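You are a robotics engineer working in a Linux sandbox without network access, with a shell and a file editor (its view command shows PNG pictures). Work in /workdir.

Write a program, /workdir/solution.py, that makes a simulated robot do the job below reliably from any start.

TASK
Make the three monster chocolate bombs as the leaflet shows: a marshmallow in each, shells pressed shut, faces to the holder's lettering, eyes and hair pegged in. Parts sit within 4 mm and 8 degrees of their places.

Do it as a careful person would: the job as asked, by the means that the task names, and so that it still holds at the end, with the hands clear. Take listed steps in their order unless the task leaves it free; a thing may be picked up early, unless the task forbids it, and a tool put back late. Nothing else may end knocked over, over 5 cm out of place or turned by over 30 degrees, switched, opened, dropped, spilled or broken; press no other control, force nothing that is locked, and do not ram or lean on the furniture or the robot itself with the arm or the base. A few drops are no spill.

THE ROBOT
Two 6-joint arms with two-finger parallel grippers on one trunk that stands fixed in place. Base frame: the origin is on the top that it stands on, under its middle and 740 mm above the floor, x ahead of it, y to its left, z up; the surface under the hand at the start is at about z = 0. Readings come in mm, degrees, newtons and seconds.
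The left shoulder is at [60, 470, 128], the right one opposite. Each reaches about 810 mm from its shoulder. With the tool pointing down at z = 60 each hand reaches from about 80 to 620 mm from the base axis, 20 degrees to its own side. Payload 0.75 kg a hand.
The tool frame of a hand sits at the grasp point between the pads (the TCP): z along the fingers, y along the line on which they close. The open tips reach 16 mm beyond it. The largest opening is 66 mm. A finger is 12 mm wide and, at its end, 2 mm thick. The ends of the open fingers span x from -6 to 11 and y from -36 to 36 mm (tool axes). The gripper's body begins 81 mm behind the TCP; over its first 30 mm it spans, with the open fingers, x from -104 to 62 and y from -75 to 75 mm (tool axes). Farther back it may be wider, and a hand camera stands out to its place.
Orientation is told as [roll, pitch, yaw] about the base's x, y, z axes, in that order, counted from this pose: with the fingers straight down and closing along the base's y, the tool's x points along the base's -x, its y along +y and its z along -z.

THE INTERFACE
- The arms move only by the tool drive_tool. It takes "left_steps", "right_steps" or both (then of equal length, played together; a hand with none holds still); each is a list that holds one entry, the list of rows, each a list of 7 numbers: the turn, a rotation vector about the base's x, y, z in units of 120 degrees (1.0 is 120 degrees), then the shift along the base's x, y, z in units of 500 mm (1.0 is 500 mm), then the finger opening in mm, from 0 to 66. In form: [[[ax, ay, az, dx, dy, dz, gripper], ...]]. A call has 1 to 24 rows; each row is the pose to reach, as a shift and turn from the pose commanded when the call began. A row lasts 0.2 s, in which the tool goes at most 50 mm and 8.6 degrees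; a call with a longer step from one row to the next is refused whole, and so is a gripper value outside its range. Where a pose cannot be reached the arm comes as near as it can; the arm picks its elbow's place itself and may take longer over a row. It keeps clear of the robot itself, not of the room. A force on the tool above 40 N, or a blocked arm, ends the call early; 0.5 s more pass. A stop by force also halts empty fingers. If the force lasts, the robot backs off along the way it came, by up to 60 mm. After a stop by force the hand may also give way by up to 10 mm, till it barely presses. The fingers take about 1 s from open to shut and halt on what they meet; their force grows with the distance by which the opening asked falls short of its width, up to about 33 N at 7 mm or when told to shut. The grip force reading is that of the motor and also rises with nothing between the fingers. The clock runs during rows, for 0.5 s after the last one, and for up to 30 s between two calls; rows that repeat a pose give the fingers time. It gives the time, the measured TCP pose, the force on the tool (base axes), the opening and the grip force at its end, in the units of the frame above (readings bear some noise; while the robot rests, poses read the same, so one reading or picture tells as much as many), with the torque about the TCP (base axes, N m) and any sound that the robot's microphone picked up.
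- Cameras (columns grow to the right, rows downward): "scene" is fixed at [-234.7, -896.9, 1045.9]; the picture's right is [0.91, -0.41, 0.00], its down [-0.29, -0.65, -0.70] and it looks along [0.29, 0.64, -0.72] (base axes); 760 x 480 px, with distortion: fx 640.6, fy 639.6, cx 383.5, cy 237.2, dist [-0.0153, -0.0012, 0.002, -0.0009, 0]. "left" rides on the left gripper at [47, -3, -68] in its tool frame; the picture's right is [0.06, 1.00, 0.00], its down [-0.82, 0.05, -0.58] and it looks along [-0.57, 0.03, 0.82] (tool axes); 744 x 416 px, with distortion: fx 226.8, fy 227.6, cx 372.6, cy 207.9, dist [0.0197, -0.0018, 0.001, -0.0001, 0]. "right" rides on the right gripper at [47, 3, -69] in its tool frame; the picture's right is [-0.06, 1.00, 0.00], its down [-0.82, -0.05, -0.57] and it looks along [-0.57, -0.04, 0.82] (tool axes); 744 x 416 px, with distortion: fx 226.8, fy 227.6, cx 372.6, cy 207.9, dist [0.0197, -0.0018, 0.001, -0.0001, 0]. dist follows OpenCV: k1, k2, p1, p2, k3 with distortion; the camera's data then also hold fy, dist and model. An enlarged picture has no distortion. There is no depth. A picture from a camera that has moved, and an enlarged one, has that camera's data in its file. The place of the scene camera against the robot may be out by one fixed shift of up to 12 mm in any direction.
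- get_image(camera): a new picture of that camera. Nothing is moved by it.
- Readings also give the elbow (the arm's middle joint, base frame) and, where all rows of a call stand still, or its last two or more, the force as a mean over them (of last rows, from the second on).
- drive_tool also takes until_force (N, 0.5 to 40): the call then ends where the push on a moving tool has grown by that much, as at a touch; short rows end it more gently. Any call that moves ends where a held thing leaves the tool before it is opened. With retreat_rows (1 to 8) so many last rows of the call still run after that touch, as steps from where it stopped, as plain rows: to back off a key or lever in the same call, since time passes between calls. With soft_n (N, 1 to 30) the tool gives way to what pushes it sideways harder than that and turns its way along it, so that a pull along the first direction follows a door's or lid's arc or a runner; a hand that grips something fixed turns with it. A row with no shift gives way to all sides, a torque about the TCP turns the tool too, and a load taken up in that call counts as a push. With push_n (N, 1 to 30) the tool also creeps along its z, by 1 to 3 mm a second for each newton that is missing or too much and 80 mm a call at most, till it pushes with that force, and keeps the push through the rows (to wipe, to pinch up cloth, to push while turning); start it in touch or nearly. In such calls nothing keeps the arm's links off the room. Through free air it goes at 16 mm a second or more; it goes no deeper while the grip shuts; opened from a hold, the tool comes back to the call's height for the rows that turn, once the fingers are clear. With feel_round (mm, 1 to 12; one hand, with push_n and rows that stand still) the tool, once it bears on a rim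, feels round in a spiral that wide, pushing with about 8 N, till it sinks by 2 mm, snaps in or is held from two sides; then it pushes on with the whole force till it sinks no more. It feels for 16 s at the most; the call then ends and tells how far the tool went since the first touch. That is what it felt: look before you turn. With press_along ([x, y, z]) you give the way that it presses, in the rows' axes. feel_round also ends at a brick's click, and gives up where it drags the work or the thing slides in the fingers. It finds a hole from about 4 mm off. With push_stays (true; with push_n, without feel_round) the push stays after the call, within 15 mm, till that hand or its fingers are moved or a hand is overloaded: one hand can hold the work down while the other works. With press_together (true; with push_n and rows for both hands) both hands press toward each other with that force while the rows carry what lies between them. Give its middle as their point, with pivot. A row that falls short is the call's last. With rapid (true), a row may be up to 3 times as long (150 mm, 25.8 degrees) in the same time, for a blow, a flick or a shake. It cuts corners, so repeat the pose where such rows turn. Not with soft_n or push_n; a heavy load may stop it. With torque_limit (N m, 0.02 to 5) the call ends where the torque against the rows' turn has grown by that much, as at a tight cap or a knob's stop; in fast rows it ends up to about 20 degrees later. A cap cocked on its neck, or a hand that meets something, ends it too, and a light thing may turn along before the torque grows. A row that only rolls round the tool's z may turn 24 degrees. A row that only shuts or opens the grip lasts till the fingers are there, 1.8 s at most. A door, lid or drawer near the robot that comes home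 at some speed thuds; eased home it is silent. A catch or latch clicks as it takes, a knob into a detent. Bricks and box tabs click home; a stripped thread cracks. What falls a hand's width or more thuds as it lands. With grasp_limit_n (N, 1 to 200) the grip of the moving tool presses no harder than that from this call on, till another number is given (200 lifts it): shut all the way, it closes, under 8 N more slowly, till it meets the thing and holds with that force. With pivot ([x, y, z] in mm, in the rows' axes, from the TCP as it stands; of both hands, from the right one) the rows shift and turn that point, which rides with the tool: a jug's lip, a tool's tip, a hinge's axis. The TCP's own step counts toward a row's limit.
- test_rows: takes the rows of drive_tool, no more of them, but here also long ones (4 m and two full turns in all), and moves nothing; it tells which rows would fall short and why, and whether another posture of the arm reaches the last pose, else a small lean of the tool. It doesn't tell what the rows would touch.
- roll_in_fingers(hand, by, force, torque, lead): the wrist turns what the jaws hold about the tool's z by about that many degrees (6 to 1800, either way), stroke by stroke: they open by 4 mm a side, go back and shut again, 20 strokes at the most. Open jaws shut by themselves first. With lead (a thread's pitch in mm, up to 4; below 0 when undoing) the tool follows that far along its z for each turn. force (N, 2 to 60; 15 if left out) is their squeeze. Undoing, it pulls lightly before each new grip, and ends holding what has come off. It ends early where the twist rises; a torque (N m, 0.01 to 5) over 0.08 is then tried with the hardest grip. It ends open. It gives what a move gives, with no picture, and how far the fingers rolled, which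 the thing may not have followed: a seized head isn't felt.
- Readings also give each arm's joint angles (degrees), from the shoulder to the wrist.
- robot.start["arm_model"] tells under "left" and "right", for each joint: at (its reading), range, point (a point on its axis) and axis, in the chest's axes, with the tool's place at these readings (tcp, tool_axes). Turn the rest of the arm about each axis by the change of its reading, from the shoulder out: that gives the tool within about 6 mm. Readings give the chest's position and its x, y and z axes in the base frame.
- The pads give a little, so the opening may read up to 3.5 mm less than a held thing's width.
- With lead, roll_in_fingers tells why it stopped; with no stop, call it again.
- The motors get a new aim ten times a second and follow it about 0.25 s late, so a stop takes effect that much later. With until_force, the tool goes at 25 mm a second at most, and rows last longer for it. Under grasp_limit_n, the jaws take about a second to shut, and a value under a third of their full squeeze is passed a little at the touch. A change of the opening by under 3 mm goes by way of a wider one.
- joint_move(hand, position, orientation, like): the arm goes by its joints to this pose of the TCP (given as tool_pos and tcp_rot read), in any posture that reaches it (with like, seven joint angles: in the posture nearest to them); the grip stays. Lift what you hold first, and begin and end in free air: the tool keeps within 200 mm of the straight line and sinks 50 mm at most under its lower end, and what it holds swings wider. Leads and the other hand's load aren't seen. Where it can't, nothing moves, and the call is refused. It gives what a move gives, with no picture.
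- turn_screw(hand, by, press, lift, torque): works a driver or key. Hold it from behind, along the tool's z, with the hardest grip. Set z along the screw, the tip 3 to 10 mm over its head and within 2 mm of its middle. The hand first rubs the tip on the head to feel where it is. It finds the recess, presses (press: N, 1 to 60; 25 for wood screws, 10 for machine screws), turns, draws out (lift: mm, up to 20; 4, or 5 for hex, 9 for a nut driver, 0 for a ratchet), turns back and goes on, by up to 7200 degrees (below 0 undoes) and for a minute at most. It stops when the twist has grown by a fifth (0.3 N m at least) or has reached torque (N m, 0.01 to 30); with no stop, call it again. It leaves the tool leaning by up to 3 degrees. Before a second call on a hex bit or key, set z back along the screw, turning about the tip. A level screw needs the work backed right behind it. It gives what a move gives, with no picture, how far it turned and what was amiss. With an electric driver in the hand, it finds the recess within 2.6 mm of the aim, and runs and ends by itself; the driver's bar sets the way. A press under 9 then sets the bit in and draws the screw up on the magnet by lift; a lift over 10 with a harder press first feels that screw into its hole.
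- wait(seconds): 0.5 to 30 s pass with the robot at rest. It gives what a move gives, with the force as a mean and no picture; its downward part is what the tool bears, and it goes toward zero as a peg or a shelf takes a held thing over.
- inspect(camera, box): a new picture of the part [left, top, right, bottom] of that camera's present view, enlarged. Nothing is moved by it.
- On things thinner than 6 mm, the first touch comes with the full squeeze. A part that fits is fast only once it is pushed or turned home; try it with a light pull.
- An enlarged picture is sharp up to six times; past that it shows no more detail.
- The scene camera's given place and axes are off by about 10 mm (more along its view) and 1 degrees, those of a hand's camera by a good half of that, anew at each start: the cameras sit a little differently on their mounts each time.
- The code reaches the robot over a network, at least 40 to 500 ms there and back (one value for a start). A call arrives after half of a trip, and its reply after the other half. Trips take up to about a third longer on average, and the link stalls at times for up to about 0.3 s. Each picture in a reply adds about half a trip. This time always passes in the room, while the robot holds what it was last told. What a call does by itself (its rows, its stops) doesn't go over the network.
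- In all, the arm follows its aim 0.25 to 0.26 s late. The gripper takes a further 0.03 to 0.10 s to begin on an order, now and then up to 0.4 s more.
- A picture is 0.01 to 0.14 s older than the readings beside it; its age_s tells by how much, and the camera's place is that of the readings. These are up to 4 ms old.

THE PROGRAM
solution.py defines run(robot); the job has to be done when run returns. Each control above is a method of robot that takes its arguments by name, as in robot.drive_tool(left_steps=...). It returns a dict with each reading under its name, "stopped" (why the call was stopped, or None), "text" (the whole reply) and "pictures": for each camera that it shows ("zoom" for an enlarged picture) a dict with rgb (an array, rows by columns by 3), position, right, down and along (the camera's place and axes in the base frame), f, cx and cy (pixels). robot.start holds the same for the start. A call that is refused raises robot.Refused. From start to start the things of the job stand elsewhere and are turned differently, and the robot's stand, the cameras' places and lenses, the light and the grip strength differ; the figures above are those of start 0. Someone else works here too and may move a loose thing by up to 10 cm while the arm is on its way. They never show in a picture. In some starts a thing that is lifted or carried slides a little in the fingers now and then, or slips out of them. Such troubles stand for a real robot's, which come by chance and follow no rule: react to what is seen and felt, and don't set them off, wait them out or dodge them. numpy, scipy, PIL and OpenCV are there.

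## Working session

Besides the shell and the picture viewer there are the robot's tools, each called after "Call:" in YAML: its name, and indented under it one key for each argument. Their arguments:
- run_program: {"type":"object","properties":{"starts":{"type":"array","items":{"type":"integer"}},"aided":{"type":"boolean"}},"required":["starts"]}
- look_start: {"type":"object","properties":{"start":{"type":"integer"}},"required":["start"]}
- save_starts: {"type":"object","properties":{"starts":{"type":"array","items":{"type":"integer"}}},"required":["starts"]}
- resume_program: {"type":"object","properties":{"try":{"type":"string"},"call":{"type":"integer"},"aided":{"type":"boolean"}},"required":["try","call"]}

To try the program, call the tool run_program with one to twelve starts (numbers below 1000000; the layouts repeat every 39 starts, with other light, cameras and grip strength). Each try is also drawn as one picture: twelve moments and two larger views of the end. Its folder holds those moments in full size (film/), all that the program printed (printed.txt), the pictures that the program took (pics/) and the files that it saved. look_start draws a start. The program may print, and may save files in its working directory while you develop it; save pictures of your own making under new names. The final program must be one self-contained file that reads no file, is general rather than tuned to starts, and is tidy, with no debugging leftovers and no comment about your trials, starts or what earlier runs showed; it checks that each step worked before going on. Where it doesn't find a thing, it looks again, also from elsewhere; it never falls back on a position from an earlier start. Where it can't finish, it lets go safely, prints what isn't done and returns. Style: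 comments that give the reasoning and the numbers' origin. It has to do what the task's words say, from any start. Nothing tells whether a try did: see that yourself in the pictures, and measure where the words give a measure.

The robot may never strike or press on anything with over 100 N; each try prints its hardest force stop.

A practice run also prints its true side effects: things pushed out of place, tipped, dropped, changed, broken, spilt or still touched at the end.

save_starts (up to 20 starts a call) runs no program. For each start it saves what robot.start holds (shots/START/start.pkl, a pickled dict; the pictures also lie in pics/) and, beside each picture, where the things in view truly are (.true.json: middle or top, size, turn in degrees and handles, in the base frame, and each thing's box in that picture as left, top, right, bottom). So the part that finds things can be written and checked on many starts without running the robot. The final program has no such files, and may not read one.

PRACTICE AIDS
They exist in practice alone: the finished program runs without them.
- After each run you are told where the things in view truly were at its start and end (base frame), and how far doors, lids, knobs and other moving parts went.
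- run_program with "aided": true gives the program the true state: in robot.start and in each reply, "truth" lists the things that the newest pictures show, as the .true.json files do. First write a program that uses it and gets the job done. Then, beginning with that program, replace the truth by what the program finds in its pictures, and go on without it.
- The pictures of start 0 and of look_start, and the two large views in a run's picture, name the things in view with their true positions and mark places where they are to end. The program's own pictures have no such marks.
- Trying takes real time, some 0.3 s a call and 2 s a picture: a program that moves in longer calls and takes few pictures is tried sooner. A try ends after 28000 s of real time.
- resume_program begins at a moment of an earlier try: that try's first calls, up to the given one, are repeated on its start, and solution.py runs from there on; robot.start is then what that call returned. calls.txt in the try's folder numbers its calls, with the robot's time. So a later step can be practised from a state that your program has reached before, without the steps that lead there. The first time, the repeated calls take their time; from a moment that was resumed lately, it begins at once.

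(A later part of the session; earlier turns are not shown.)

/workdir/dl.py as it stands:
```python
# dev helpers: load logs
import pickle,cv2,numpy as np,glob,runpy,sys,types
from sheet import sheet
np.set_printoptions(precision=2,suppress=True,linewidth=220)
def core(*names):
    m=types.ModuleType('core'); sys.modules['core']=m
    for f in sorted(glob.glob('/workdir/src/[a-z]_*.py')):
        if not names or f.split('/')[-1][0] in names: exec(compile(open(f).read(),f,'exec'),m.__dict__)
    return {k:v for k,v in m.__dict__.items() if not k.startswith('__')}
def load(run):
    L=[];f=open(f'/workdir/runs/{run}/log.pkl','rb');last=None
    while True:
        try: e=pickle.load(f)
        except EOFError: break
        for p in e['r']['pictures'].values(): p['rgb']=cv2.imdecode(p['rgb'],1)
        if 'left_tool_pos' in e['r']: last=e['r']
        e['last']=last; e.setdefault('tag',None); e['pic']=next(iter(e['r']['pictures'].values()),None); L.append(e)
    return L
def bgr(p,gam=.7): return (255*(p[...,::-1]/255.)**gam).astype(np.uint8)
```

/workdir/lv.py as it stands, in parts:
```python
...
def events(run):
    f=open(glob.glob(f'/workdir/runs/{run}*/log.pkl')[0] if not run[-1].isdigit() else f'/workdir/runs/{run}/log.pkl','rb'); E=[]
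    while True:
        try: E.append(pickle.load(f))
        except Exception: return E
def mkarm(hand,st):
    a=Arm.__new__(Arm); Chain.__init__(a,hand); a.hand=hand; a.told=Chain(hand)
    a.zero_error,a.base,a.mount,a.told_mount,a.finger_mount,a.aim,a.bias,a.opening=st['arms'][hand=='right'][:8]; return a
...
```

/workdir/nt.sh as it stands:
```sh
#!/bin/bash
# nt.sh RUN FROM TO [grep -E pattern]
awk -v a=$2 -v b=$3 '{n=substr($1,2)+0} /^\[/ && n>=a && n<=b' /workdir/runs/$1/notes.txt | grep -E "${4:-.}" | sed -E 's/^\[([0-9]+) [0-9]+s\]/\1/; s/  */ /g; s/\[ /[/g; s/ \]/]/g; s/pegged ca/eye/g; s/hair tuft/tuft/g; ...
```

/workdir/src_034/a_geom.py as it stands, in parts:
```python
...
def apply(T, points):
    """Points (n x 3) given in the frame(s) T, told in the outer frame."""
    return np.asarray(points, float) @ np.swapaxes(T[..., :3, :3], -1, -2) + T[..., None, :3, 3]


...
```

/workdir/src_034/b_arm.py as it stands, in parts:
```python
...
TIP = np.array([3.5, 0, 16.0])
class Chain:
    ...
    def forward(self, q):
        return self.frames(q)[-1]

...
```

```bash
cd /workdir && cat src/h_plan.py src/b_arm.py
```

```text
# ---------------------------------------------------------------- planning

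# The hand as points in the tool frame, from the given sizes and from pictures of it.
HAND_BODY = np.concatenate([
    grid([-33, 33], np.linspace(-75, 75, 13), [-75]), grid([-33, 33], [-75, 75], [-103]),
    grid([41, 62], np.linspace(-24, 24, 5), [-76]), grid([62], [-24, 0, 24], [-88, -100]),
    grid([-55, -68, -80, -92], np.linspace(-24, 24, 5), [-97]), grid([-104], np.linspace(-24, 24, 5), [-108, -128, -148]),
    lathe((45, -150), (45, -200), (45, -240), count=8)])
# The fingertips reach this far past the axis of a part; the hand waits this far above its work.
OVERSHOOT, HOVER = 3.0, 32.0
# No loose part stands taller than this, wherever someone may have put it.
CRUISE = 62.0
LEANS = np.arange(-180, 180, 7.5)


def finger_points(gap):
    sections = np.array([finger_section(back, gap) for back in (0, 2.5, 5, 8, 12, 17, 23, 30, 39, 50, 62)])
    finger = np.concatenate([sections, (sections[:, :2] + sections[:, 2:]) / 2], 1).reshape(-1, 3)
    return np.r_[finger, finger * [1, -1, 1]]


def grasps(kind, spins):
    """Tool poses in a part's frame that close across its axis, by spin about it and lean to it."""
    spin, lean = grid(spins, LEANS).T
    height = np.interp(abs(lean), [0, 45, 90, 135, 180], kind.grip)
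    return shift(height[:, None] * Z) @ downward(spin, lean) @ shift(OVERSHOOT * Z - TIP)


def strain(arm, q):
    """A cost that grows as a posture nears the joints' limits, or the last 25 mm of the arm's reach."""
    leeway = arm.leeway(q)
    return np.where(leeway > 0, (np.maximum(20 - leeway, 0) / 12) ** 2 + np.maximum(48 - q[..., 2], 0) / 12, np.inf)


def working_costs(world, arm, tools, opening, part):
    """How awkward it is to come straight down to each tool pose; infinite where it cannot be done."""
    lean, roll = angle(axis_of(tools), -Z), abs(angle(tools[:, :3, 1], Z) - 90)
    costs = np.where((lean < (72 if part.kind.rights_at else 56)) & (roll < (12 if part.kind.slim else 20)),
                     (lean / 40) ** 2 + np.maximum(roll - 12, 0), np.inf)
    able = np.isfinite(costs)
    costs[able] += np.maximum(*(strain(arm, arm.solve(shift(up * Z) @ tools[able])) for up in (0, HOVER)))
    for T in world.mishaps:
        costs += 2 * (norm(place(tools) - place(T)) < 12) * (angle(tools[:, :3, 0], T[:3, 0]) < 25)
    # For a shell the fingertips may at a pinch be planned into the ground: they hold it when they stop short.
    for points, rises, least, ample, pinch in ((HAND_BODY, [0, 20, 40], 4, 16, 0), (finger_points(opening), [0, 7], 0.3, 3.5, 3)):
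        able = np.isfinite(costs)
        room = np.min([world.clearance(apply(tools[able], points) + up * Z, [part]).min(1) for up in rises], 0)
        costs[able] += np.where(room > least - pinch * (not part.kind.slim), 4 * (np.maximum(ample - room, 0) / (ample - least)) ** 2, np.inf)
    return costs


class Seat:
    """A place for a part of one kind, fixed to a slab or to the part in another seat.

    The part first meets its base entry mm above the seat, and is pushed home with this force.
    """

    def __init__(self, world, kind, base, offset, entry=0.0, force=0.0):
        self.world, self.kind, self.base, self.offset = world, kind, base, offset
        self.entry, self.force, self.part, self.tries = entry, force, None, 0

    @property
    def pose(self):
        return (self.base.part.pose if isinstance(self.base, Seat) else self.world.slabs[self.base]) @ self.offset

    def holds(self, part):
        """Whether a part sits here as it should, with a margin on the task's 4 mm and 8 degrees."""
        if part.kind is MARSHMALLOWS:
            # It is the same either way up, and may slide by 2 mm when the face goes on, so it is centred finely.
            allowed = 3.4 if part is self.part else min(1.4 + 0.4 * self.tries, 3.4)
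            return norm((part.centre - place(self.pose))[:2]) < allowed and abs(axis_of(part.pose)[2]) > 0.996
        # Shells are centred by what they sit in.
        off = place(part.pose) - place(self.pose)
        return norm(off[:2]) < 4 and abs(off[2]) < 4.5 and angle(axis_of(part.pose), Z) < 6

    def blocked_by(self, part):
        return norm(part.centre - apply(self.pose, [self.kind.middle])[0]) < 0.4 * (part.kind.width + self.kind.width)

    def take(self, part):
        """Count a part as seated. A round one takes the seat's axes, for what is built on it."""
        if not part.kind.faced:
            part.pose = shift((part.centre - place(self.pose)) * [1, 1, 0]) @ self.pose
        self.part = part


def level_spins(pose, step=15):
    """Spins about a part's axis, beginning with one at which the fingers close on the level."""
    return np.arange(0, 360, step) + heading(pose[2, :3])


def opening_for(kind, letting_go=False):
    return min(kind.width + (5.5 if letting_go else 10), OPEN)


def resting_places(world, arms, part, tilts):
    """Seats where a part can be put down at these tilts, to be taken in another way or by the other hand."""
    kind, mat = part.kind, world.slabs[MAT]
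    points = apply(mat, grid(np.arange(-125, 126, 25), np.arange(-350, 351, 25), [0]))
    room = world.clearance(points[:, None] + ring(kind.width / 2 + 14, 14, 12), [part]).min(1)
    points = points[(room > 12) & (world.floor(points) == MAT_TOP) & (world.clearance(points + 14 * Z, [part]) > 12)]
    reaches = np.array([norm((points - place(arm.base))[:, :2]) for arm in arms])
    # Wanted: a place well within each arm's reach, and places that both can reach; all with room around.
    chosen, roomy = [], world.clearance(points[:, None] + ring(75, 30, 12), [part]).mean(1)
    for wish in (abs(reaches[0] - 380), abs(reaches[1] - 380), abs(reaches[1] - 450), reaches.max(0), reaches.max(0)):
        apart = np.min([norm(points - other) for other in chosen] + [np.full(len(points), 99)], 0)
        chosen.append(points[np.argmin(wish - 9 * roomy + 0.1 * norm(points - part.centre) + 999 * (apart < 60))])
    seats = [Seat(world, kind, MAT, inverse(mat) @ lying(kind, point, tilt, yaw)) for point in chosen for tilt in tilts
             for yaw in (np.arange(0, 360, 45) if tilt % 180 or kind.faced else [0])]
    if kind.pegged:
        holes = BOARD_HOLES[world.clearance(apply(world.slabs[BOARD], BOARD_HOLES + 14 * Z), [part]) > 12]
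        seats += [Seat(world, kind, BOARD, shift(hole - PEG_LENGTH * Z), PEG_LENGTH, TOUCH) for hole in holes[::2]]
    return seats


Leg = namedtuple('Leg', 'cost part arm grasp seat')


def first_leg(world, arms, part, goal, detours):
    """The first pick and place on the cheapest way to the goal, by way of resting places if allowed.

    A grasp stays the same from pick to place. A round part may turn about its axis meanwhile,
    so only its lean must suit both ends; a face must also keep its spin, while a marshmallow
    may even swap ends. The way of an overturned shell ends where it can fall upright.
    """
    kind = part.kind

    def table(pose, opening, sighted):
        tools = pose @ grasps(kind, level_spins(part.pose if kind.faced else pose))
        costs = np.array([working_costs(world, arm, tools, opening, part) for arm in arms])
        # A flat line of sight confuses a thing's height with its place.
        sight = angle(apply(tools, [place(arms[0].mount)])[:, 0] - place(tools), Z)
        costs += sighted * (np.maximum(sight - 38, 0) / 22) ** 2
        return costs.reshape(len(arms), -1, len(LEANS))

    def shared(costs):
        if kind is MARSHMALLOWS:
            costs = np.minimum(costs, np.roll(costs, len(LEANS) // 2, -1))
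        return costs if kind.faced else costs.min(1, keepdims=True)

    goals = resting_places(world, arms, part, kind.rights_at - np.array([0, 15])) if kind.rights_at else [goal]
    seats = goals + (resting_places(world, arms, part, kind.steady) if detours else [])
    ends = np.array([shared(table(seat.pose, opening_for(kind, seat is goal), seat is goal)) for seat in seats])
    flat = ends.reshape(len(seats), -1)
    # Every further pick and place costs as much as one rather awkward grasp.
    between = np.array([(flat + row).min(1) for row in flat]) + 4
    onward = np.array([angle(axis_of(seat.pose), Z) / 15 * (seat is not goal) if seat in goals else np.inf for seat in seats])
    for _ in range(3):
        onward = np.minimum(onward, (between + onward).min(1))
    totals = table(part.pose, opening_for(kind), bool(kind.rights_at)) + ends + onward[:, None, None, None]
    seat, arm, spin, lean = np.unravel_index(totals.argmin(), totals.shape)
    return Leg(totals.min(), part, arms[arm], grasps(kind, level_spins(part.pose))[spin * len(LEANS) + lean], seats[seat])


def raised(arm, q, height):
    """The posture with the hand so much higher; beyond its reach the shoulder alone lifts it."""
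    higher = arm.solve(shift(height * Z) @ arm.forward(q))
    return higher if arm.leeway(higher) > 0 else q - np.eye(6)[1] * height / 9


def home(arm):
    """Folded up on its own side, out of the other arm's way."""
    return arm.solve(shift(place(arm.base) + [230, 0, 92]) @ downward(0))


def way_to(world, arm, goal, gap, load, part):
    """Postures that take the hand, and the load (points in the tool frame), to goal as low as is safe."""
    points = np.r_[HAND_BODY, finger_points(gap), load]
    ends = np.array([arm.joints, goal])
    tools = arm.forward(ends)
    lows = apply(tools, points)[..., 2].min(1)
    far = norm(np.diff(place(tools), axis=0))[0] > 70 or norm(rotation_between(*tools)) > 30
    rooms = world.clearance(apply(tools, points), [part]).min(1)
    # Failing the direct way, the arm goes by its home, or folds up before it swings round.
    for via in ([], [home(arm)], [np.r_[q[0], home(arm)[1:]] for q in ends]):
        for height in [0] * (not far) + [CRUISE + up for up in (0, 20, 40, 70, 100)]:
            first, last = (raised(arm, q, max(height - low, 0)) for q, low in zip(ends, lows))
            way = [ends[0], first, *via, last, goal]
            path = arm.forward(np.concatenate([np.linspace(a, b, 6 + int(abs(a - b).max() / 1.5)) for a, b in zip(way, way[1:])]))
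            swept = apply(path, points)
            # Near its ends a way cannot have more room than they have; elsewhere it keeps 10 mm.
            away = norm((place(path)[:, None] - place(tools))[..., :2])
            needed = np.minimum((np.minimum(0.7 * rooms, rooms - 2) + 0.06 * away).min(1), 10)
            if (world.clearance(swept, [part]).min(1) > needed).all() and swept[..., 2].min() > min(*lows, CRUISE) - 8:
                return way[1:]
    raise Trouble(f'there is no free way for the {arm.hand} hand')


def vantage(world, arms, point, slant, earlier=(), distance=200):
    """An arm and posture whose camera sees a point between its open fingers, slant degrees off the vertical.

    Good ones are close by, have a free line of sight and differ from the earlier views.
    """
    yaw, pitch, extra = grid(np.arange(0, 360, 15), [0, -12, -24, 12], [0, -10, -22]).T
    bearing = slant + extra + pitch
    sight = axis_of(downward(yaw, -(slant + extra)))
    cameras = point - distance * sight
    costs = np.where((bearing > 5) & (bearing < 55), abs(pitch) / 40 - extra / 6, np.inf)
    line = point - sight[:, None] * np.arange(14, 120, 6)[:, None]
    costs += np.maximum(8 - world.clearance(line).min(1), 0) / 2
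    for other in [spot.point for spot in world.spots] + [thing.centre for thing in world.parts]:
        if 9 < norm(other - point) < 70:
            costs += np.maximum(20 - norm(np.cross(other - point, sight)), 0) / 4
    for view in earlier:
        costs += np.maximum(70 - abs(wrap(yaw - heading(point - place(view.pose)))), 0) / 10
    options = []
    for arm in arms:
        tools = shift(cameras) @ downward(yaw, pitch) @ shift(-place(arm.mount))
        q = arm.solve(tools)
        total = costs + strain(arm, q) + np.nan_to_num(abs(q - arm.joints) @ [3, 1, 1, 1, 1, 0.7]) / 150
        able = np.flatnonzero(np.isfinite(total))
        hand = apply(tools[able], np.r_[HAND_BODY, finger_points(OPEN)])
        safe = (world.clearance(hand).min(1) > 18) & (hand[..., 2].min(1) > CRUISE)
        options += [(total[k], arm, q[k]) for k in able[safe]]
    if not options:
        raise Trouble(f'there is no place from which to look at {point.round()}')
    return min(options, key=lambda option: option[0])[1:]

# ---------------------------------------------------------------- the arms

# Link lengths as robot.start["arm_model"] gives them.
UPPER_ARM = np.array([59.5, 0, 300])
FOREARM = 300.0
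WRIST_TO_TCP = 199.85
# Joint ranges less room for lag; elbow and wrist also stay off their stretched positions.
JOINT_LOW = np.array([-150, -98, 25, -120, 14, -166])
JOINT_HIGH = np.array([150, 65, 165, 120, 120, 166])
# Measured on the arm: degrees that a joint yields per N m, and that friction holds it back.
COMPLIANCE = np.array([0.6, 0.2, 0.2, 1.0, 0.8, 1.0])
FRICTION = np.array([0.2, 0.5, 0.42, 0.13, 0.17, 0.3])
SAG_SHARE = 0.7
OPEN = 66.0
# Friction alone shows as up to 4 N in the upward force of a free descent; this much is a touch.
TOUCH = 6.0
# The middle of the fingers' ends in the tool frame, as the hand camera shows them.
TIP = np.array([3.5, 0, 16.0])


class Chain:
    """Kinematics of one arm. A posture is its six joint angles; the third of the seven read is fixed."""

    def __init__(self, hand):
        self.side = -1 if hand == 'left' else 1
        self.base = shift([60.0, -470.0 * self.side, 128.0])

    def frames(self, q):
        """The frames of the six joints and of the tool, for one or many postures."""
        q = np.moveaxis(np.asarray(q, float), -1, 0)
        steps = (self.base @ turn(Z, self.side * q[0]), turn(Y, q[1]),
                 shift(UPPER_ARM) @ turn(Y, q[2]), shift(FOREARM * Z) @ turn(Z, self.side * q[3]),
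                 turn(Y, q[4]), turn(Z, self.side * q[5]), shift(WRIST_TO_TCP * Z))
        frames = [steps[0]]
        for step in steps[1:]:
            frames.append(frames[-1] @ step)
        return frames

    def forward(self, q):
        return self.frames(q)[-1]

    def solve(self, T):
        """The elbow-up posture(s) for tool pose(s) T; NaN where out of reach."""
        T = inverse(self.base) @ T
        wrist = place(T) - WRIST_TO_TCP * axis_of(T)
        span, upper = norm(wrist), norm(UPPER_ARM)
        waist, slope = heading(wrist), angle(wrist, Z)
        with np.errstate(invalid='ignore'):
            at_shoulder = np.degrees(np.arccos((upper**2 + span**2 - FOREARM**2) / (2 * upper * span)))
            at_wrist = np.degrees(np.arccos((FOREARM**2 + span**2 - upper**2) / (2 * FOREARM * span)))
        lift, fore = slope - at_shoulder - angle(UPPER_ARM, Z), slope + at_wrist
        M = turn(Y, -np.nan_to_num(fore)) @ turn(Z, -waist) @ T
        return np.stack([self.side * waist, lift, fore - lift, self.side * heading(axis_of(M)),
                         angle(axis_of(M), Z), self.side * heading(M[..., 2, :2] * [-1, 1])], -1)

    def leeway(self, q):
        """Degrees to the nearest joint limit; below 0 where the posture is not to be had."""
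        return np.nan_to_num(np.minimum(q - JOINT_LOW, JOINT_HIGH - q).min(-1), nan=-99)

    def jacobian(self, q, point=None):
        """Shift of a point (default: the TCP) and turn of the tool per degree of each joint."""
        frames = self.frames(q)
        point = place(frames[-1]) if point is None else point
        axes = np.array([F[:3, 1] if j in (1, 2, 4) else self.side * F[:3, 2] for j, F in enumerate(frames[:6])])
        levers = point - np.array([place(F) for F in frames[:6]])
        return np.c_[np.radians(np.cross(axes, levers)), axes].T

    def give(self, q, point, force):
        """Degrees by which each joint yields to a force at a point."""
        return COMPLIANCE * (np.degrees(self.jacobian(q, point)[:3].T) @ force) / 1000

    def sag(self, q):
        """Yield under the weights of upper arm, forearm and hand (N, fitted to the readings)."""
        frames = self.frames(q)
        weights = ((1, 0.7 * UPPER_ARM, 8), (2, 170 * Z, 8.3), (5, [-15, 0, 75], 8.8))
        return SAG_SHARE * sum(self.give(q, apply(frames[j], [at])[0], -weight * Z) * (np.arange(6) <= j)
                               for j, at, weight in weights)


class Arm(Chain):
    """The true arm, with moves that allow for its sag and friction.

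    self.told is the arm that the readings describe; the true one differs by its joints' zero
    errors, the place of its base and the mount of its camera, which are all calibrated.
    """

    def __init__(self, robot, hand):
        super().__init__(hand)
        self.robot, self.hand, self.told = robot, hand, Chain(hand)
        self.zero_error = np.zeros(6)
        self.take(robot.start)
        self.told_mount = inverse(self.told.forward(self.read)) @ camera_pose(robot.start['pictures'][hand])
        self.mount = self.finger_mount = self.told_mount
        self.opening = float(np.clip(self.gap, 0, OPEN))
        self.aim = self.read - self.sag(self.read)
        self.bias, self.lead = np.zeros((2, 6))
        self.snapped = False
        self.lens = robot.start['pictures'][hand]

    def take(self, reply):
        """Keep the readings. The TCP's place is read finer than the joints, so it refines them."""
        q = np.delete(reply[self.hand + '_joint angles'], 2)
        J = self.told.jacobian(q)[:3]
        miss = reply[self.hand + '_tool_pos'] - place(self.told.forward(q))
        self.read = q + J.T @ np.linalg.solve(J @ J.T + np.eye(3), miss)
        self.gap = reply[self.hand + '_finger_gap']
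        self.force = np.array(reply.get(self.hand + '_mean force') or reply[self.hand + '_contact_force'])

    @property
    def joints(self):
        return self.read + self.zero_error

    @property
    def pose(self):
        return self.forward(self.joints)

    @property
    def tip(self):
        return apply(self.pose, [TIP])[0]

    @property
    def touching(self):
        return self.force[2] > TOUCH

    def send(self, aims, opening=None, **options):
        """Drive through postures of the motors' aim, 24 rows a call, and listen for a snap."""
        self.opening = self.opening if opening is None else float(np.clip(opening, 0, OPEN))
        for first in range(0, len(aims), 24):
            start, poses = self.told.forward(self.aim), self.told.forward(aims[first:first + 24])
            rows = np.c_[rotation_between(start, poses) / 120, (place(poses) - place(start)) / 500,
                         np.full(len(poses), self.opening)]
            try:
                reply = self.robot.drive_tool(**{self.hand + '_steps': [rows.tolist()]}, **options)
            except self.robot.Refused as refusal:
                raise Trouble(f'a move was refused: {refusal}') from refusal
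            self.take(reply)
            self.snapped |= any(line.startswith('heard') and 'snap' in line for line in reply['text'].splitlines())
            # After a stop the robot takes the measured pose as its aim.
            self.aim = self.read.copy() if reply['stopped'] else np.array(aims[first:first + 24][-1])
            if reply['stopped']:
                raise Trouble(reply['stopped'])
            if 'out of reach' in reply['text']:
                # The robot's aim has stayed where the arm got to.
                self.aim = self.read - self.sag(self.read) + self.bias + self.lead
                raise Trouble(f'the {self.hand} arm fell short of a pose')

    def rows_through(self, aims, pace):
        """Rows from the present aim through these aims, easing in and out.

        At pace 1 a row goes 46 mm or 8 degrees, just inside what the robot accepts.
        """
        corners = np.array([self.aim, *aims])
        fine = np.concatenate([np.linspace(a, b, 24) for a, b in zip(corners, corners[1:])])
        poses = self.forward(fine)
        steps = np.maximum(norm(np.diff(place(poses), axis=0)) / 46,
                           norm(rotation_between(poses[:-1], poses[1:])) / 8)
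        along = np.r_[0, np.cumsum(steps + 1e-9)] / pace
        count = int(np.ceil(along[-1]))
        speeds = np.r_[0.5, np.ones(count - 1), 0.5, 0.2] if along[-1] > 0.6 else np.ones(1)
        stations = np.cumsum(speeds) / speeds.sum() * along[-1]
        return np.array([np.interp(stations, along, column) for column in fine.T]).T

    def drive(self, postures, opening=None, pace=1.0, push=None):
        """Go through true postures. push is the force with which the fingertips are to bear down.

        Each joint is aimed ahead by its sag and by its friction in the direction it is to go.
        What is left over after a free move is learnt as a bias for the next one.
        """
        before, aims = self.read, []
        lead = np.clip(self.aim - self.read + self.sag(self.read) - self.bias, -FRICTION, FRICTION)
        for q in np.array(postures) - self.zero_error:
            travel = q - before
            lead = np.clip(lead + 12 * FRICTION * travel, -FRICTION, FRICTION)
            aims.append(q - self.sag(q) + lead + self.bias)
            before = q
        if push:
            aims[-1] = aims[-1] + self.give(postures[-1], self.tip, -push * Z)
        rows, self.lead = self.rows_through(aims, pace), lead
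        self.send(np.r_[rows, np.tile(rows[-1], (1 if push is None else 2, 1))], opening)
        if push is None and not self.touching:
            lag = self.aim - self.read + self.sag(self.read) - self.bias
            expected = np.where(abs(travel) > 0.2, lead, np.clip(lag, -FRICTION, FRICTION))
            bias = self.bias + 0.75 * (lag - expected)
            # No joint is off by more than 3 degrees; any excess is an error in the aim as kept here.
            self.bias = np.clip(bias, -3, 3)
            self.aim = self.aim - (bias - self.bias)

    def reach(self, T):
        q = self.solve(T)
        if self.leeway(q) < -4:
            raise Trouble(f"a place is out of the {self.hand} arm's reach")
        return q

    def posture_near(self, T):
        """The posture for a tool pose close by, sparing the joints that move least exactly.

        Waist and roll make no short moves, and shoulder and elbow no short ones back. The other
        joints make up for them at the fingertips, at the price of a slight turn.
        """
        q = self.reach(T)
        back = (q - self.joints) * self.lead < 0
        still = (abs(q - self.joints) < 0.8) & [True, back[1], back[2], False, False, True]
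        J = self.jacobian(q, apply(T, [TIP])[0]) * np.array([1, 1, 1, 0.3, 0.3, 0.3])[:, None]
        change = np.where(still, self.joints - q, 0)
        change[~still] = np.linalg.lstsq(J[:, ~still], -J @ change, rcond=None)[0]
        return q + change

    def miss(self, T):
        return apply(T, [TIP])[0] - self.tip

    def above(self, T):
        return -self.miss(T)[2]

    def nudge(self, miss):
        """Make good a sideways miss of the fingertips with the wrist alone, which has the least friction."""
        wrist = [3, 4]
        J = self.jacobian(self.joints, self.tip)[:2, wrist]
        change = np.zeros(6)
        change[wrist] = np.clip(np.linalg.solve(J.T @ J + 0.3 * np.eye(2), J.T @ miss[:2]), -1.5, 1.5)
        turned = change * self.lead < 0
        ahead = np.where(turned, np.clip(6 * change, -1, 1) * FRICTION, 0)
        self.lead = self.lead + 2 * ahead
        self.send([self.aim + change + ahead] * 2)

    def descend(self, T, tolerance):
        """Come down onto a pose in ever shorter steps, each making good the last one's error.

        The first step ends straight down, so that all joints have taken up their friction in
        the right sense. A touch ends the descent.
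        """
        self.drive([self.reach(shift(height * Z) @ T) for height in (25, 12.5)], pace=0.45)
        for height in (4.5, 0, 0):
            if not self.touching and self.above(T) > height + 1.3:
                self.drive([self.posture_near(shift(height * Z) @ T)], pace=0.12)
        for _ in range(4):
            if not self.touching and norm(self.miss(T)[:2]) > tolerance:
                self.nudge(self.miss(T))
        if self.touching:
            self.ease()

    def bear_down(self, T, force):
        """Go down to a pose and up to 5 mm past it, till the hand bears with this force or a snap is heard."""
        push = 0
        for _ in range(12):
            height = self.above(T)
            if self.force[2] > force or push > force + 9 or height < -5 or self.snapped:
                break
            self.drive([self.posture_near(shift((height - np.clip(height, 0, 4)) * Z) @ T)], pace=0.1, push=push)
            push += 3 * (height - self.above(T) < 1.5)
        if self.touching:
            self.ease()

    def ease(self):
        """Stop pressing on whatever the hand touches."""
        self.drive([self.joints], pace=0.2, push=0)

    def grip(self, opening, **options):
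        """Move only the fingers."""
        self.send([self.aim] * 3, opening, **options)


def camera_pose(picture):
    T = shift(picture['position'])
    T[:3, :3] = Rotation.from_matrix(np.transpose([picture[k] for k in ('right', 'down', 'along')])).as_matrix()
    return T
```

```bash
cd /workdir && cat lv.py | head -50; python3 lv.py 034_start79 361 374 378 385 397 483
```

```text
# log viewer: python3 lv.py RUN n1 n2 ...   (overlays of the fits made on the views numbered so)
from dl import *
globals().update(core())
KN={k.name:k for k in KINDS+OVERTURNED}
def events(run):
    f=open(glob.glob(f'/workdir/runs/{run}*/log.pkl')[0] if not run[-1].isdigit() else f'/workdir/runs/{run}/log.pkl','rb'); E=[]
    while True:
        try: E.append(pickle.load(f))
        except Exception: return E
def mkarm(hand,st):
    a=Arm.__new__(Arm); Chain.__init__(a,hand); a.hand=hand; a.told=Chain(hand)
    a.zero_error,a.base,a.mount,a.told_mount,a.finger_mount,a.aim,a.bias,a.opening=st['arms'][hand=='right'][:8]; return a
def mkview(e,arm=None):
    v=View.__new__(View); v.rgb=cv2.imdecode(e['jpg'],1)[...,::-1].copy(); v.f,v.centre,v.read,v.gap,v.n=e['f'],e['centre'],e['read'],e['gap'],e['n']
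    v.filled=np.pad(np.ones(np.subtract(v.rgb.shape[:2],4),np.uint8),2)
    if not e['zoom']:
        K=np.array([[v.f,0,v.centre[0]],[0,v.f,v.centre[1]],[0,0,1]]); v.filled=cv2.erode(np.uint8(v.rgb.max(2)>3),np.ones((5,5)))*v.filled
    v.arm=arm or mkarm(e['hand'],e['state']); v.develop(); v.locate(); v.zoom=e['zoom']; v.state=e['state']; return v
def mkworld(st):
    W=World(); W.slabs={globals()[k]:T for k,T in st['slabs'].items() if T is not None}
    for n,T,fx in st['parts']: W.parts.append(Part(KN[n],T)); W.parts[-1].fixed=fx
    return W
def overlay(v,items,gam=.7,mask=True):
    im=bgr(v.rgb,gam).copy()
    if mask: im[v.clear==0,0]=np.minimum(im[v.clear==0,0].astype(int)+30,255)
    for sh,T in items:
        for e in sh.edges(v,T,.8):
            for p,w in zip(v.project(apply(T,e.points)),e.weights/np.maximum(e.worth,1e-3)*(abs(e.misfit(T))<.3)): cv2.circle(im,tuple((p*16).astype(int)),22,(0,255,0) if w>.5 else (0,0,255),-1,cv2.LINE_AA,4)
    return im
def show(run,ns,out='v/s1.png',cols=3,scale=.7):
    E=events(run); ims=[]; lab=[]
    for e in E:
        if e['what']=='view' and e['n'] in ns:
            it=[(KN[x['kind']].shape if x['kind'] in KN else globals()[x['kind']],x['pose']) for x in E if x.get('view')==e['n']]+[(KN[x['result'][0][1]].shape,x['result'][0][2]) for x in E if x['what']=='identify' and x['views'][-1]==e['n'] and x['result']]
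            ims.append(overlay(mkview(e),it)); lab.append(e['n'])
    sheet(ims,out,cols,scale,lab)
if __name__=='__main__': show(sys.argv[1],list(map(int,sys.argv[2:])))
```

```bash
cd /workdir && cat src/d_shapes.py
```

```text
# ---------------------------------------------------------------- the things, as measured from pictures

MAT_TOP = 12.0
SHELL = 27.5
CASE_PITCH = 85.0
# The leaflet's order, from the left as one reads the holder's lettering.
COLOURS = ('green', 'orange', 'purple')


def box(length, width, low, high):
    return grid([-length / 2, length / 2], [-width / 2, width / 2], [low, high])


def lathe(*profile, count=48, centre=(0, 0)):
    """Points of a round piece from its (radius, height) profile."""
    return np.concatenate([ring(radius, height, count, centre) for radius, height in profile])


def circle(radius, height, centre=(0, 0)):
    """A closed line round a disc that faces up."""
    points = ring(radius, height, 48, centre)[::-1]
    return np.r_[points, points[:1]]


def rectangle(length, width, height):
    return np.array([[x * length / 2, y * width / 2, height] for x, y in ((1, 1), (1, -1), (-1, -1), (-1, 1), (1, 1))])


def slab(length, width, height, channel, spacing, marks=()):
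    """A flat box, matched by its top. An edge with a side wall in view is the less sure one."""
    half = np.array([length, width]) / 2

    def trust(points, eye):
        on_edge = abs(points[:, :2]) > half - 0.01
        wall_shows = (on_edge & (np.sign(points[:, :2]) * eye[:2] > half)).any(1)
        return np.where(wall_shows, 0.15, 1.0)
    shape = Shape([box(length, width, 0, 0)], channel, spacing, marks, trust=trust)
    shape.size = np.array([length, width, height])
    return shape


# Holder: origin on top of its plate, x along the cases, the lettering on the -y side.
CASES = np.array([k * CASE_PITCH * X for k in (-1, 0, 1)])
HOLDER = slab(259.5, 99.3, 12, WARM, 7)
LETTERING = box(156, 19, 0, 0) - 41.5 * Y
BOARD_HOLES = grid([-48.2, 0, 48.2], [-42, 0, 42], [0])
BOARD = slab(137, 125.5, 13, WARM, 7, [(circle(2.5, 0, hole), DARK, 1.0, Z) for hole in BOARD_HOLES])
MAT = slab(327.3, 777.5, MAT_TOP, BLUE, 20)
# The leaflet is an A3 sheet that leans back; its origin is the middle of its lower edge.
LEAFLET_LEAN = turn(Y, -61) @ shift([148.5, 0, 0])
LEAFLET = slab(297, 420, 6, LIGHT, 12)

# Parts: z runs along the axis as in the finished bomb. The origin is the foot, for a face its equator.
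PEG_LENGTH = 8.0
PEG = lathe((1.2, 0), (2.5, 2), (2.5, 8), count=16)
EYE = Shape([lathe((7.1, 8), (7.45, 8.5), (7.45, 15), (5.5, 17)), PEG], ANY, 1.0,
            [(circle(3.5, 17.1), DARK, 1.0, Z)])


def side_on(eye):
    """0 for a tuft seen from above, where its glossy cup mirrors the ground; 1 from 45 degrees on."""
    return np.clip((angle(eye, Z) - 25) / 20, 0, 1)


def tuft_outline(points, eye):
    """The hair is ragged, and the cup's lower edge shows only from the side."""
    return np.select([points[:, 2] > 15.5, points[:, 2] < 14], [0.4, 0.1 + 0.9 * side_on(eye)], 1.0)


def tuft_rim(points, eye):
    """From above, the cup's dark rim shows on the side where no hair hides it."""
    return (points[:, :2] @ eye[:2] > 0) * (1 - side_on(eye))


TUFT = Shape([lathe((7.35, 8), (7.35, 15.3)), lathe((5.9, 15.3), (6.4, 22.6)), PEG], DARK, 1.0,
             [(circle(7.1, 15.3), DARK, tuft_rim, Z)], tuft_outline)
MARSHMALLOW = Shape([lathe((9.2, 0), (10.5, 1.4), (10.9, 7), (10.9, 13), (10.5, 18.6), (9.2, 20))], ANY, 1.3)

BOWL_HEIGHT = 23.0
LIP = 5.0
# Where the pegs go, from a face's origin with x toward its mouth: two eyes and the hair.
SOCKETS = np.array([[4.3, 9.5, 28.4], [4.3, -9.5, 28.4], [-13.2, 0, 28.4]])


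def on_dome(x, y):
    """The middle of a line of icing on a face, given as seen from above."""
    return np.c_[x, y, np.sqrt((SHELL + 0.8) ** 2 - x**2 - y**2)]


def stroke(line, half_width, weight):
    """The two edges of a dark line on a face, as marks."""
    side = half_width * unit(np.cross(np.gradient(line, axis=0), line))
    return [(edge, DARK, weight, None) for edge in (line - side, (line + side)[::-1])]


MOUTH = on_dome(18.76 - 1.5 * np.cos(np.linspace(0, 5 * np.pi, 41)), np.linspace(11, -11, 41))
SCAR = on_dome(np.linspace(-13.9, -1.9, 9), np.linspace(-15.5, -18.5, 9))
STITCHES = [on_dome(np.linspace(x, x - 1.25, 4), np.linspace(y, y - 4.5, 4)) for x, y in ((-9.6, -14.45), (-4.55, -15.6))]


def dome(sign, height):
    return lathe(*[(np.sqrt(SHELL**2 - h**2), sign * h) for h in height * np.sin(np.radians(np.arange(0, 91, 7.5)))], count=72)


def bowl_shape(colour):
    return Shape([dome(-1, BOWL_HEIGHT) + BOWL_HEIGHT * Z], TINTS[colour], 2.5,
                 [(circle(24.5, BOWL_HEIGHT), DARK, 0.5, Z)])


def face_shape(colour):
    bosses = [lathe((5.6, 20), (5.6, z), count=24, centre=(x, y)) for x, y, z in SOCKETS]
    icing = stroke(MOUTH, 0.9, 1.0) + stroke(SCAR, 0.7, 0.6) + [mark for line in STITCHES for mark in stroke(line, 0.65, 0.15)]
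    return Shape([dome(1, SHELL), *bosses], TINTS[colour], 2.5, icing)


def hollow_shape(colour):
    """A face seen from below: the lip that fits into the bottom shell rings its dark hollow."""
    return Shape([dome(1, SHELL), lathe((22.4, 0), (22.4, -5.5))], TINTS[colour], 2.5, [(circle(20.6, -5.5)[::-1], DARK, 1.0, -Z)])


DOMES = {colour: Shape([dome(1, SHELL)], TINTS[colour], 2.5) for colour in COLOURS}


def solid(radius, low, high, centre=(0, 0), hollow=0.0, rounding=0.0):
    """An upright cylinder, tube or ball for the clearance checks."""
    inner = hollow or -radius
    return np.array([*centre, (low + high) / 2, (radius + inner) / 2, (radius - inner) / 2, (high - low) / 2, rounding])


class Kind:
    """What the program knows of one sort of part.

    family is what it looks like from afar; rests are the tilts at which it can lie, steady those
    at which it may be put down. grip gives the height at which the fingers cross its axis when
    they come from above it, at 45, 90 and 135 degrees, and from its foot; force is the squeeze.
    usual is the share of its edges that agree in a sound match.
    """

    def __init__(self, name, family, shape, width, solids, rests, grip, force):
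        self.name, self.family, self.shape, self.width, self.solids = name, family, shape, width, solids
        self.rests, self.grip, self.force = rests, grip, force
        self.stands_for, self.rights_at = self, None
        self.faced = name.endswith('face shell')
        self.pegged, self.slim = shape in (EYE, TUFT), family not in COLOURS
        self.steady = [tilt for tilt in rests if tilt in ((90,) if self.pegged else (0, 90, 180))]
        self.usual = 0.7 if shape is TUFT else 0.78 if self.faced else 0.85
        self.foot, self.top = min(s[2] - s[5] for s in solids), shape.points[:, 2].max()
        self.middle = (self.foot + self.top) / 2 * Z
        self.bounds = lathe((width / 2 + 2, self.foot - 1), (width / 2 + 2, self.top + 1), count=12)

    def overturned(self, shape, rests, grip, rights_at):
        """The kind that stands for this one while it lies upside down; let go at the tilt rights_at, it falls upright."""
        kind = Kind(self.name + ', upside down,', self.family, shape, self.width, self.solids, rests, grip, self.force)
        kind.stands_for, kind.rights_at, kind.usual = self, rights_at, 0.85 if self.faced else 0.95
        return kind


EYES = Kind('eye', 'white', EYE, 15, [solid(7.5, 8, 18), solid(2.5, 0, 8)],
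            (0, 52, 90, 123, 180), (11.7, 13.5, 11.5, 10, 12), 30)
TUFTS = Kind('hair tuft', 'dark', TUFT, 15, [solid(7.5, 8, 23), solid(2.5, 0, 8)],
             (0, 52, 90, 180), (11.7, 13.5, 12.5, 12, 13), 30)
MARSHMALLOWS = Kind('marshmallow', 'white', MARSHMALLOW, 22, [solid(11, 0, 20)], (0, 90), (14, 14, 10, 6, 6), 10)
BOWLS = {colour: Kind(colour + ' bottom shell', colour, bowl_shape(colour), 55,
                      [solid(SHELL, 12, BOWL_HEIGHT, hollow=24), solid(24, 0, 12, hollow=18), solid(18, 0, 6)],
                      (0, 20, 35), (21, 24, 20, 20, 20), 12) for colour in COLOURS}
FACES = {colour: Kind(colour + ' face shell', colour, face_shape(colour), 55,
                      [solid(0, 0, 0, rounding=SHELL), solid(24, -LIP, 0)] + [solid(5.7, 20, z, (x, y)) for x, y, z in SOCKETS],
                      (0,), (0.8, 3, 4, 4, 4), 12) for colour in COLOURS}
KINDS = [*BOWLS.values(), MARSHMALLOWS, *FACES.values(), EYES, TUFTS]
# A shell that has fallen may lie upside down. A face's weight acts about 14 mm above its rim, so
# it rights itself from up to 63 degrees; a bottom shell rolls upright from more than 90.
OVERTURNED = ([FACES[colour].overturned(hollow_shape(colour), (143, 180), (2,) * 5, 57) for colour in COLOURS]
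              + [BOWLS[colour].overturned(bowl_shape(colour), (180,), (15, 15, 15, 15, 18), 75) for colour in COLOURS])
```

View /workdir/v/s1.png

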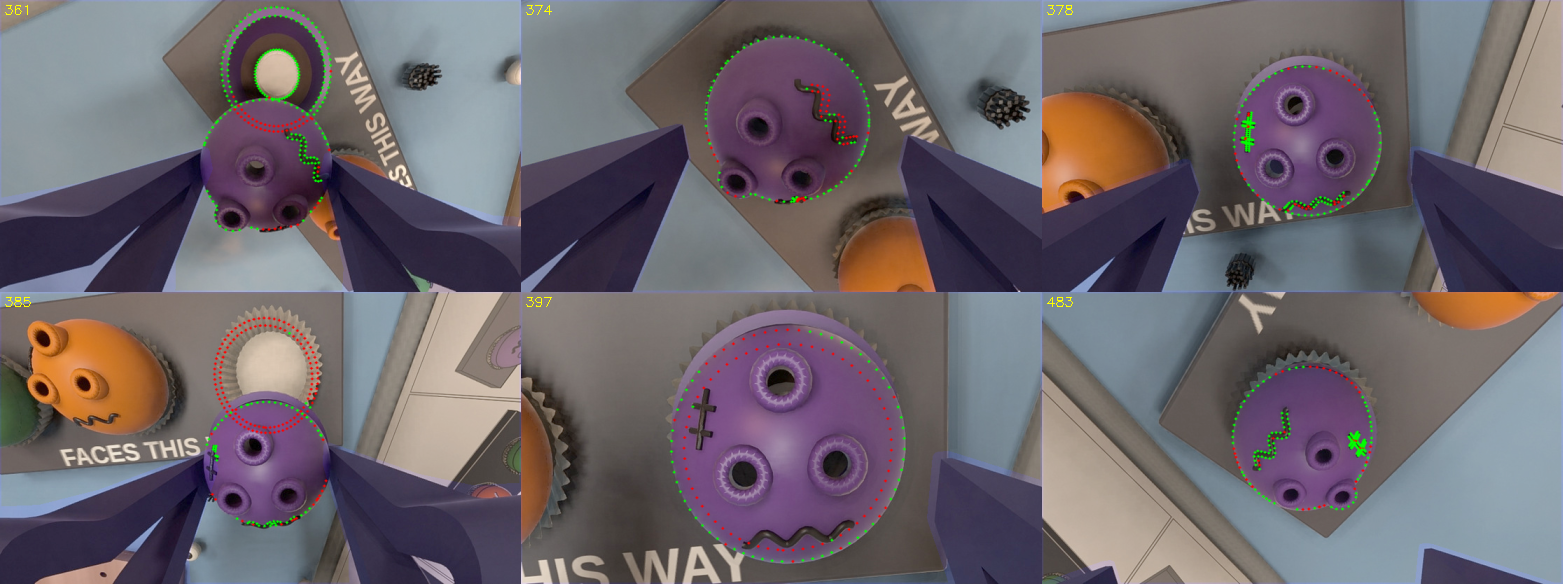

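```bash
cd /workdir && cat > t83.py <<'EOF'
from lv import *
run,a,b=sys.argv[1],int(sys.argv[2]),int(sys.argv[3])
E=events(run); st=None
for e in E:
    if 'state' in e: st=e['state']
    if a<=e.get('n',0)<=b and e['what']=='drive':
        arm=mkarm(e['hand'],st); z=arm.zero_error
        tip=lambda q: apply(arm.forward(q+z),[TIP])[0]
        print(e['n'],'push',e['push'],'goal',tip(e['goal']).round(1),'got',tip(e['read']).round(1),'dq wanted',(e['goal']-e['before'][0]).round(2),'dq got',(e['read']-e['before'][0]).round(2),'F',e['force'].round(0))
    if a<=e.get('n',0)<=b and e['what']=='nudge': print(e['n'],'nudge',e['miss'].round(1),e['moved'].round(1))
EOF
python3 t83.py 034_start79 361 373; W=230 ./nt.sh 034_start79 300 340
```

```text
362 push None goal [386.   -6.3  65.5] got [386.  -7.  65.] dq wanted [ -1.79   8.19 -12.12  -0.36   3.76  -2.61] dq got [ -1.75   7.79 -11.24  -0.41   2.77  -2.7 ] F [ 0. -2.  2.]
363 push None goal [386.   -6.3  57.5] got [385.6  -4.7  55.9] dq wanted [ 0.    0.62  0.25 -0.1  -0.32  0.  ] dq got [-0.01  0.66  0.45 -0.21 -0.14  0.1 ] F [-3.  4.  0.]
364 push None goal [386.   -6.3  53. ] got [384.7  -5.9  51.7] dq wanted [ 0.    0.08  0.44  0.11 -0.94  0.  ] dq got [ 0.01  0.44 -0.03  0.34 -0.25  0.  ] F [-6.  8. -2.]
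365 nudge [ 1.3 -0.4  1.3] [ 2.7 -1.2  0.3]
366 nudge [-1.4  0.8  1.1] [-1.8  2.2 -0.5]
367 nudge [ 0.4 -1.4  1.6] [ 0.3 -1.6 -0.3]
368 push 0 goal [386.   -6.3  47.2] got [386.7  -7.6  51.2] dq wanted [ 0.    0.    0.78 -0.08 -0.87  0.  ] dq got [-0.01  0.01 -0.   -0.01 -0.36  0.  ] F [-3.  3.  1.]
369 push 3 goal [386.   -6.3  47.2] got [387.6  -8.7  50.2] dq wanted [ 0.    0.    0.75 -0.04 -0.47  0.  ] dq got [-0.03 -0.25  0.71 -0.01 -1.11  0.1 ] F [ 3. -5.  9.]
370 push 0 goal [387.6  -8.7  50.2] got [388.2  -9.4  50.4] dq wanted [0. 0. 0. 0. 0. 0.] dq got [-0.01  0.05 -0.11 -0.   -0.13  0.  ] F [-0. -0.  4.]
371 push 0 goal [388.2  -9.4  50.4] got [388.3  -9.3  50.4] dq wanted [0. 0. 0. 0. 0. 0.] dq got [-0.01 -0.    0.   -0.    0.   -0.1 ] F [-2.  3.  2.]
373 push None goal [388.3  -9.3  82.1] got [388.1 -10.6  79.3] dq wanted [ 0.01 -0.59 -5.04  0.09  5.6  -0.53] dq got [ 0.02 -0.   -5.62  0.31  5.79 -1.  ] F [-1.  1. -3.]
300 descend 5 miss [-0.2 -0.5 2.7] rot 0.3 F [-2 5 -0]
302 bear 6 miss [-0.5 0.2 -4.1] gap 54.4 0>3.7/9 0>0.1/5 
306 truth gB[230 -56 38] t0 y-90; mm[231 -56 45] t0 y-158;
306 follow gF 0.71 ok moved [-0.4 -0.2 0.7 -0.9 -0.4 0.1] [223.3 -55.4 51.1] tilt 1.1@114 yaw -73
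308 truth gB[230 -56 38] t0 y-90; mm[231 -56 45] t0 y-158;
308 follow gF 0.85 ok moved [0.5 0.6 -0.1 0.9 -0.2 0.2] [223.8 -54.8 51] tilt 0.7@170 yaw -72
312 descend 4 miss [-0.2 0.2 -1.1] rot 0.4 F [0 -1 1]
314 TEXT ['heard: snap']
314 bear 12 miss [-0.2 -0.1 1] gap 1.5 0>-0.6/2 0>-0.5/0 SNAP
315 PLAN oF [476 287 23] tilt 21 cost 0.8 left lean 28 to goal [304.1 -27.8 49.8] tilt 0.2@-111 yaw -73 0.5s
318 truth
318 follow oF 0.87 ok moved [-1 -0.3 1.5 0.3 0.5 0.4] [470.7 286.3 13.4] tilt 21.2@-1 yaw 148
321 descend 3 miss [-0.5 -0.4 -0.5] rot 0.4 F [1 0 1]
322 grip 52.4
327 truth oB[310 -29 38] t0 y-50; mm[310 -29 45] t0 y-49;
327 hold oF 0.87 ok gap 52 moved [-0.5 0.2 -1.9 -3.3 2.4 0.3] [270.9 -12.8 82.2] tilt 4.3@63 yaw -72
327 base oB 0.79 ok moved [0.2 -1.5 1.7 0 -0 -0] [304.3 -29.2 28] tilt 0.0@-167 yaw -73
327 follow mm 0.99 ok moved [0.2 0.1 0.6 0.1 -0.2 -0] [304.5 -29.2 37.6] tilt 0.2@-145 yaw -73
332 descend 5 miss [0.1 -0.4 -0.1] rot 0.4 F [-2 6 -1]
338 bear 6 miss [-0.4 1.1 0.7] gap 52 0>2.0/1 0>3.7/1 3>-0.5/1 3>-0.4/2 6>-0.4/8 0>0.1/5 
```

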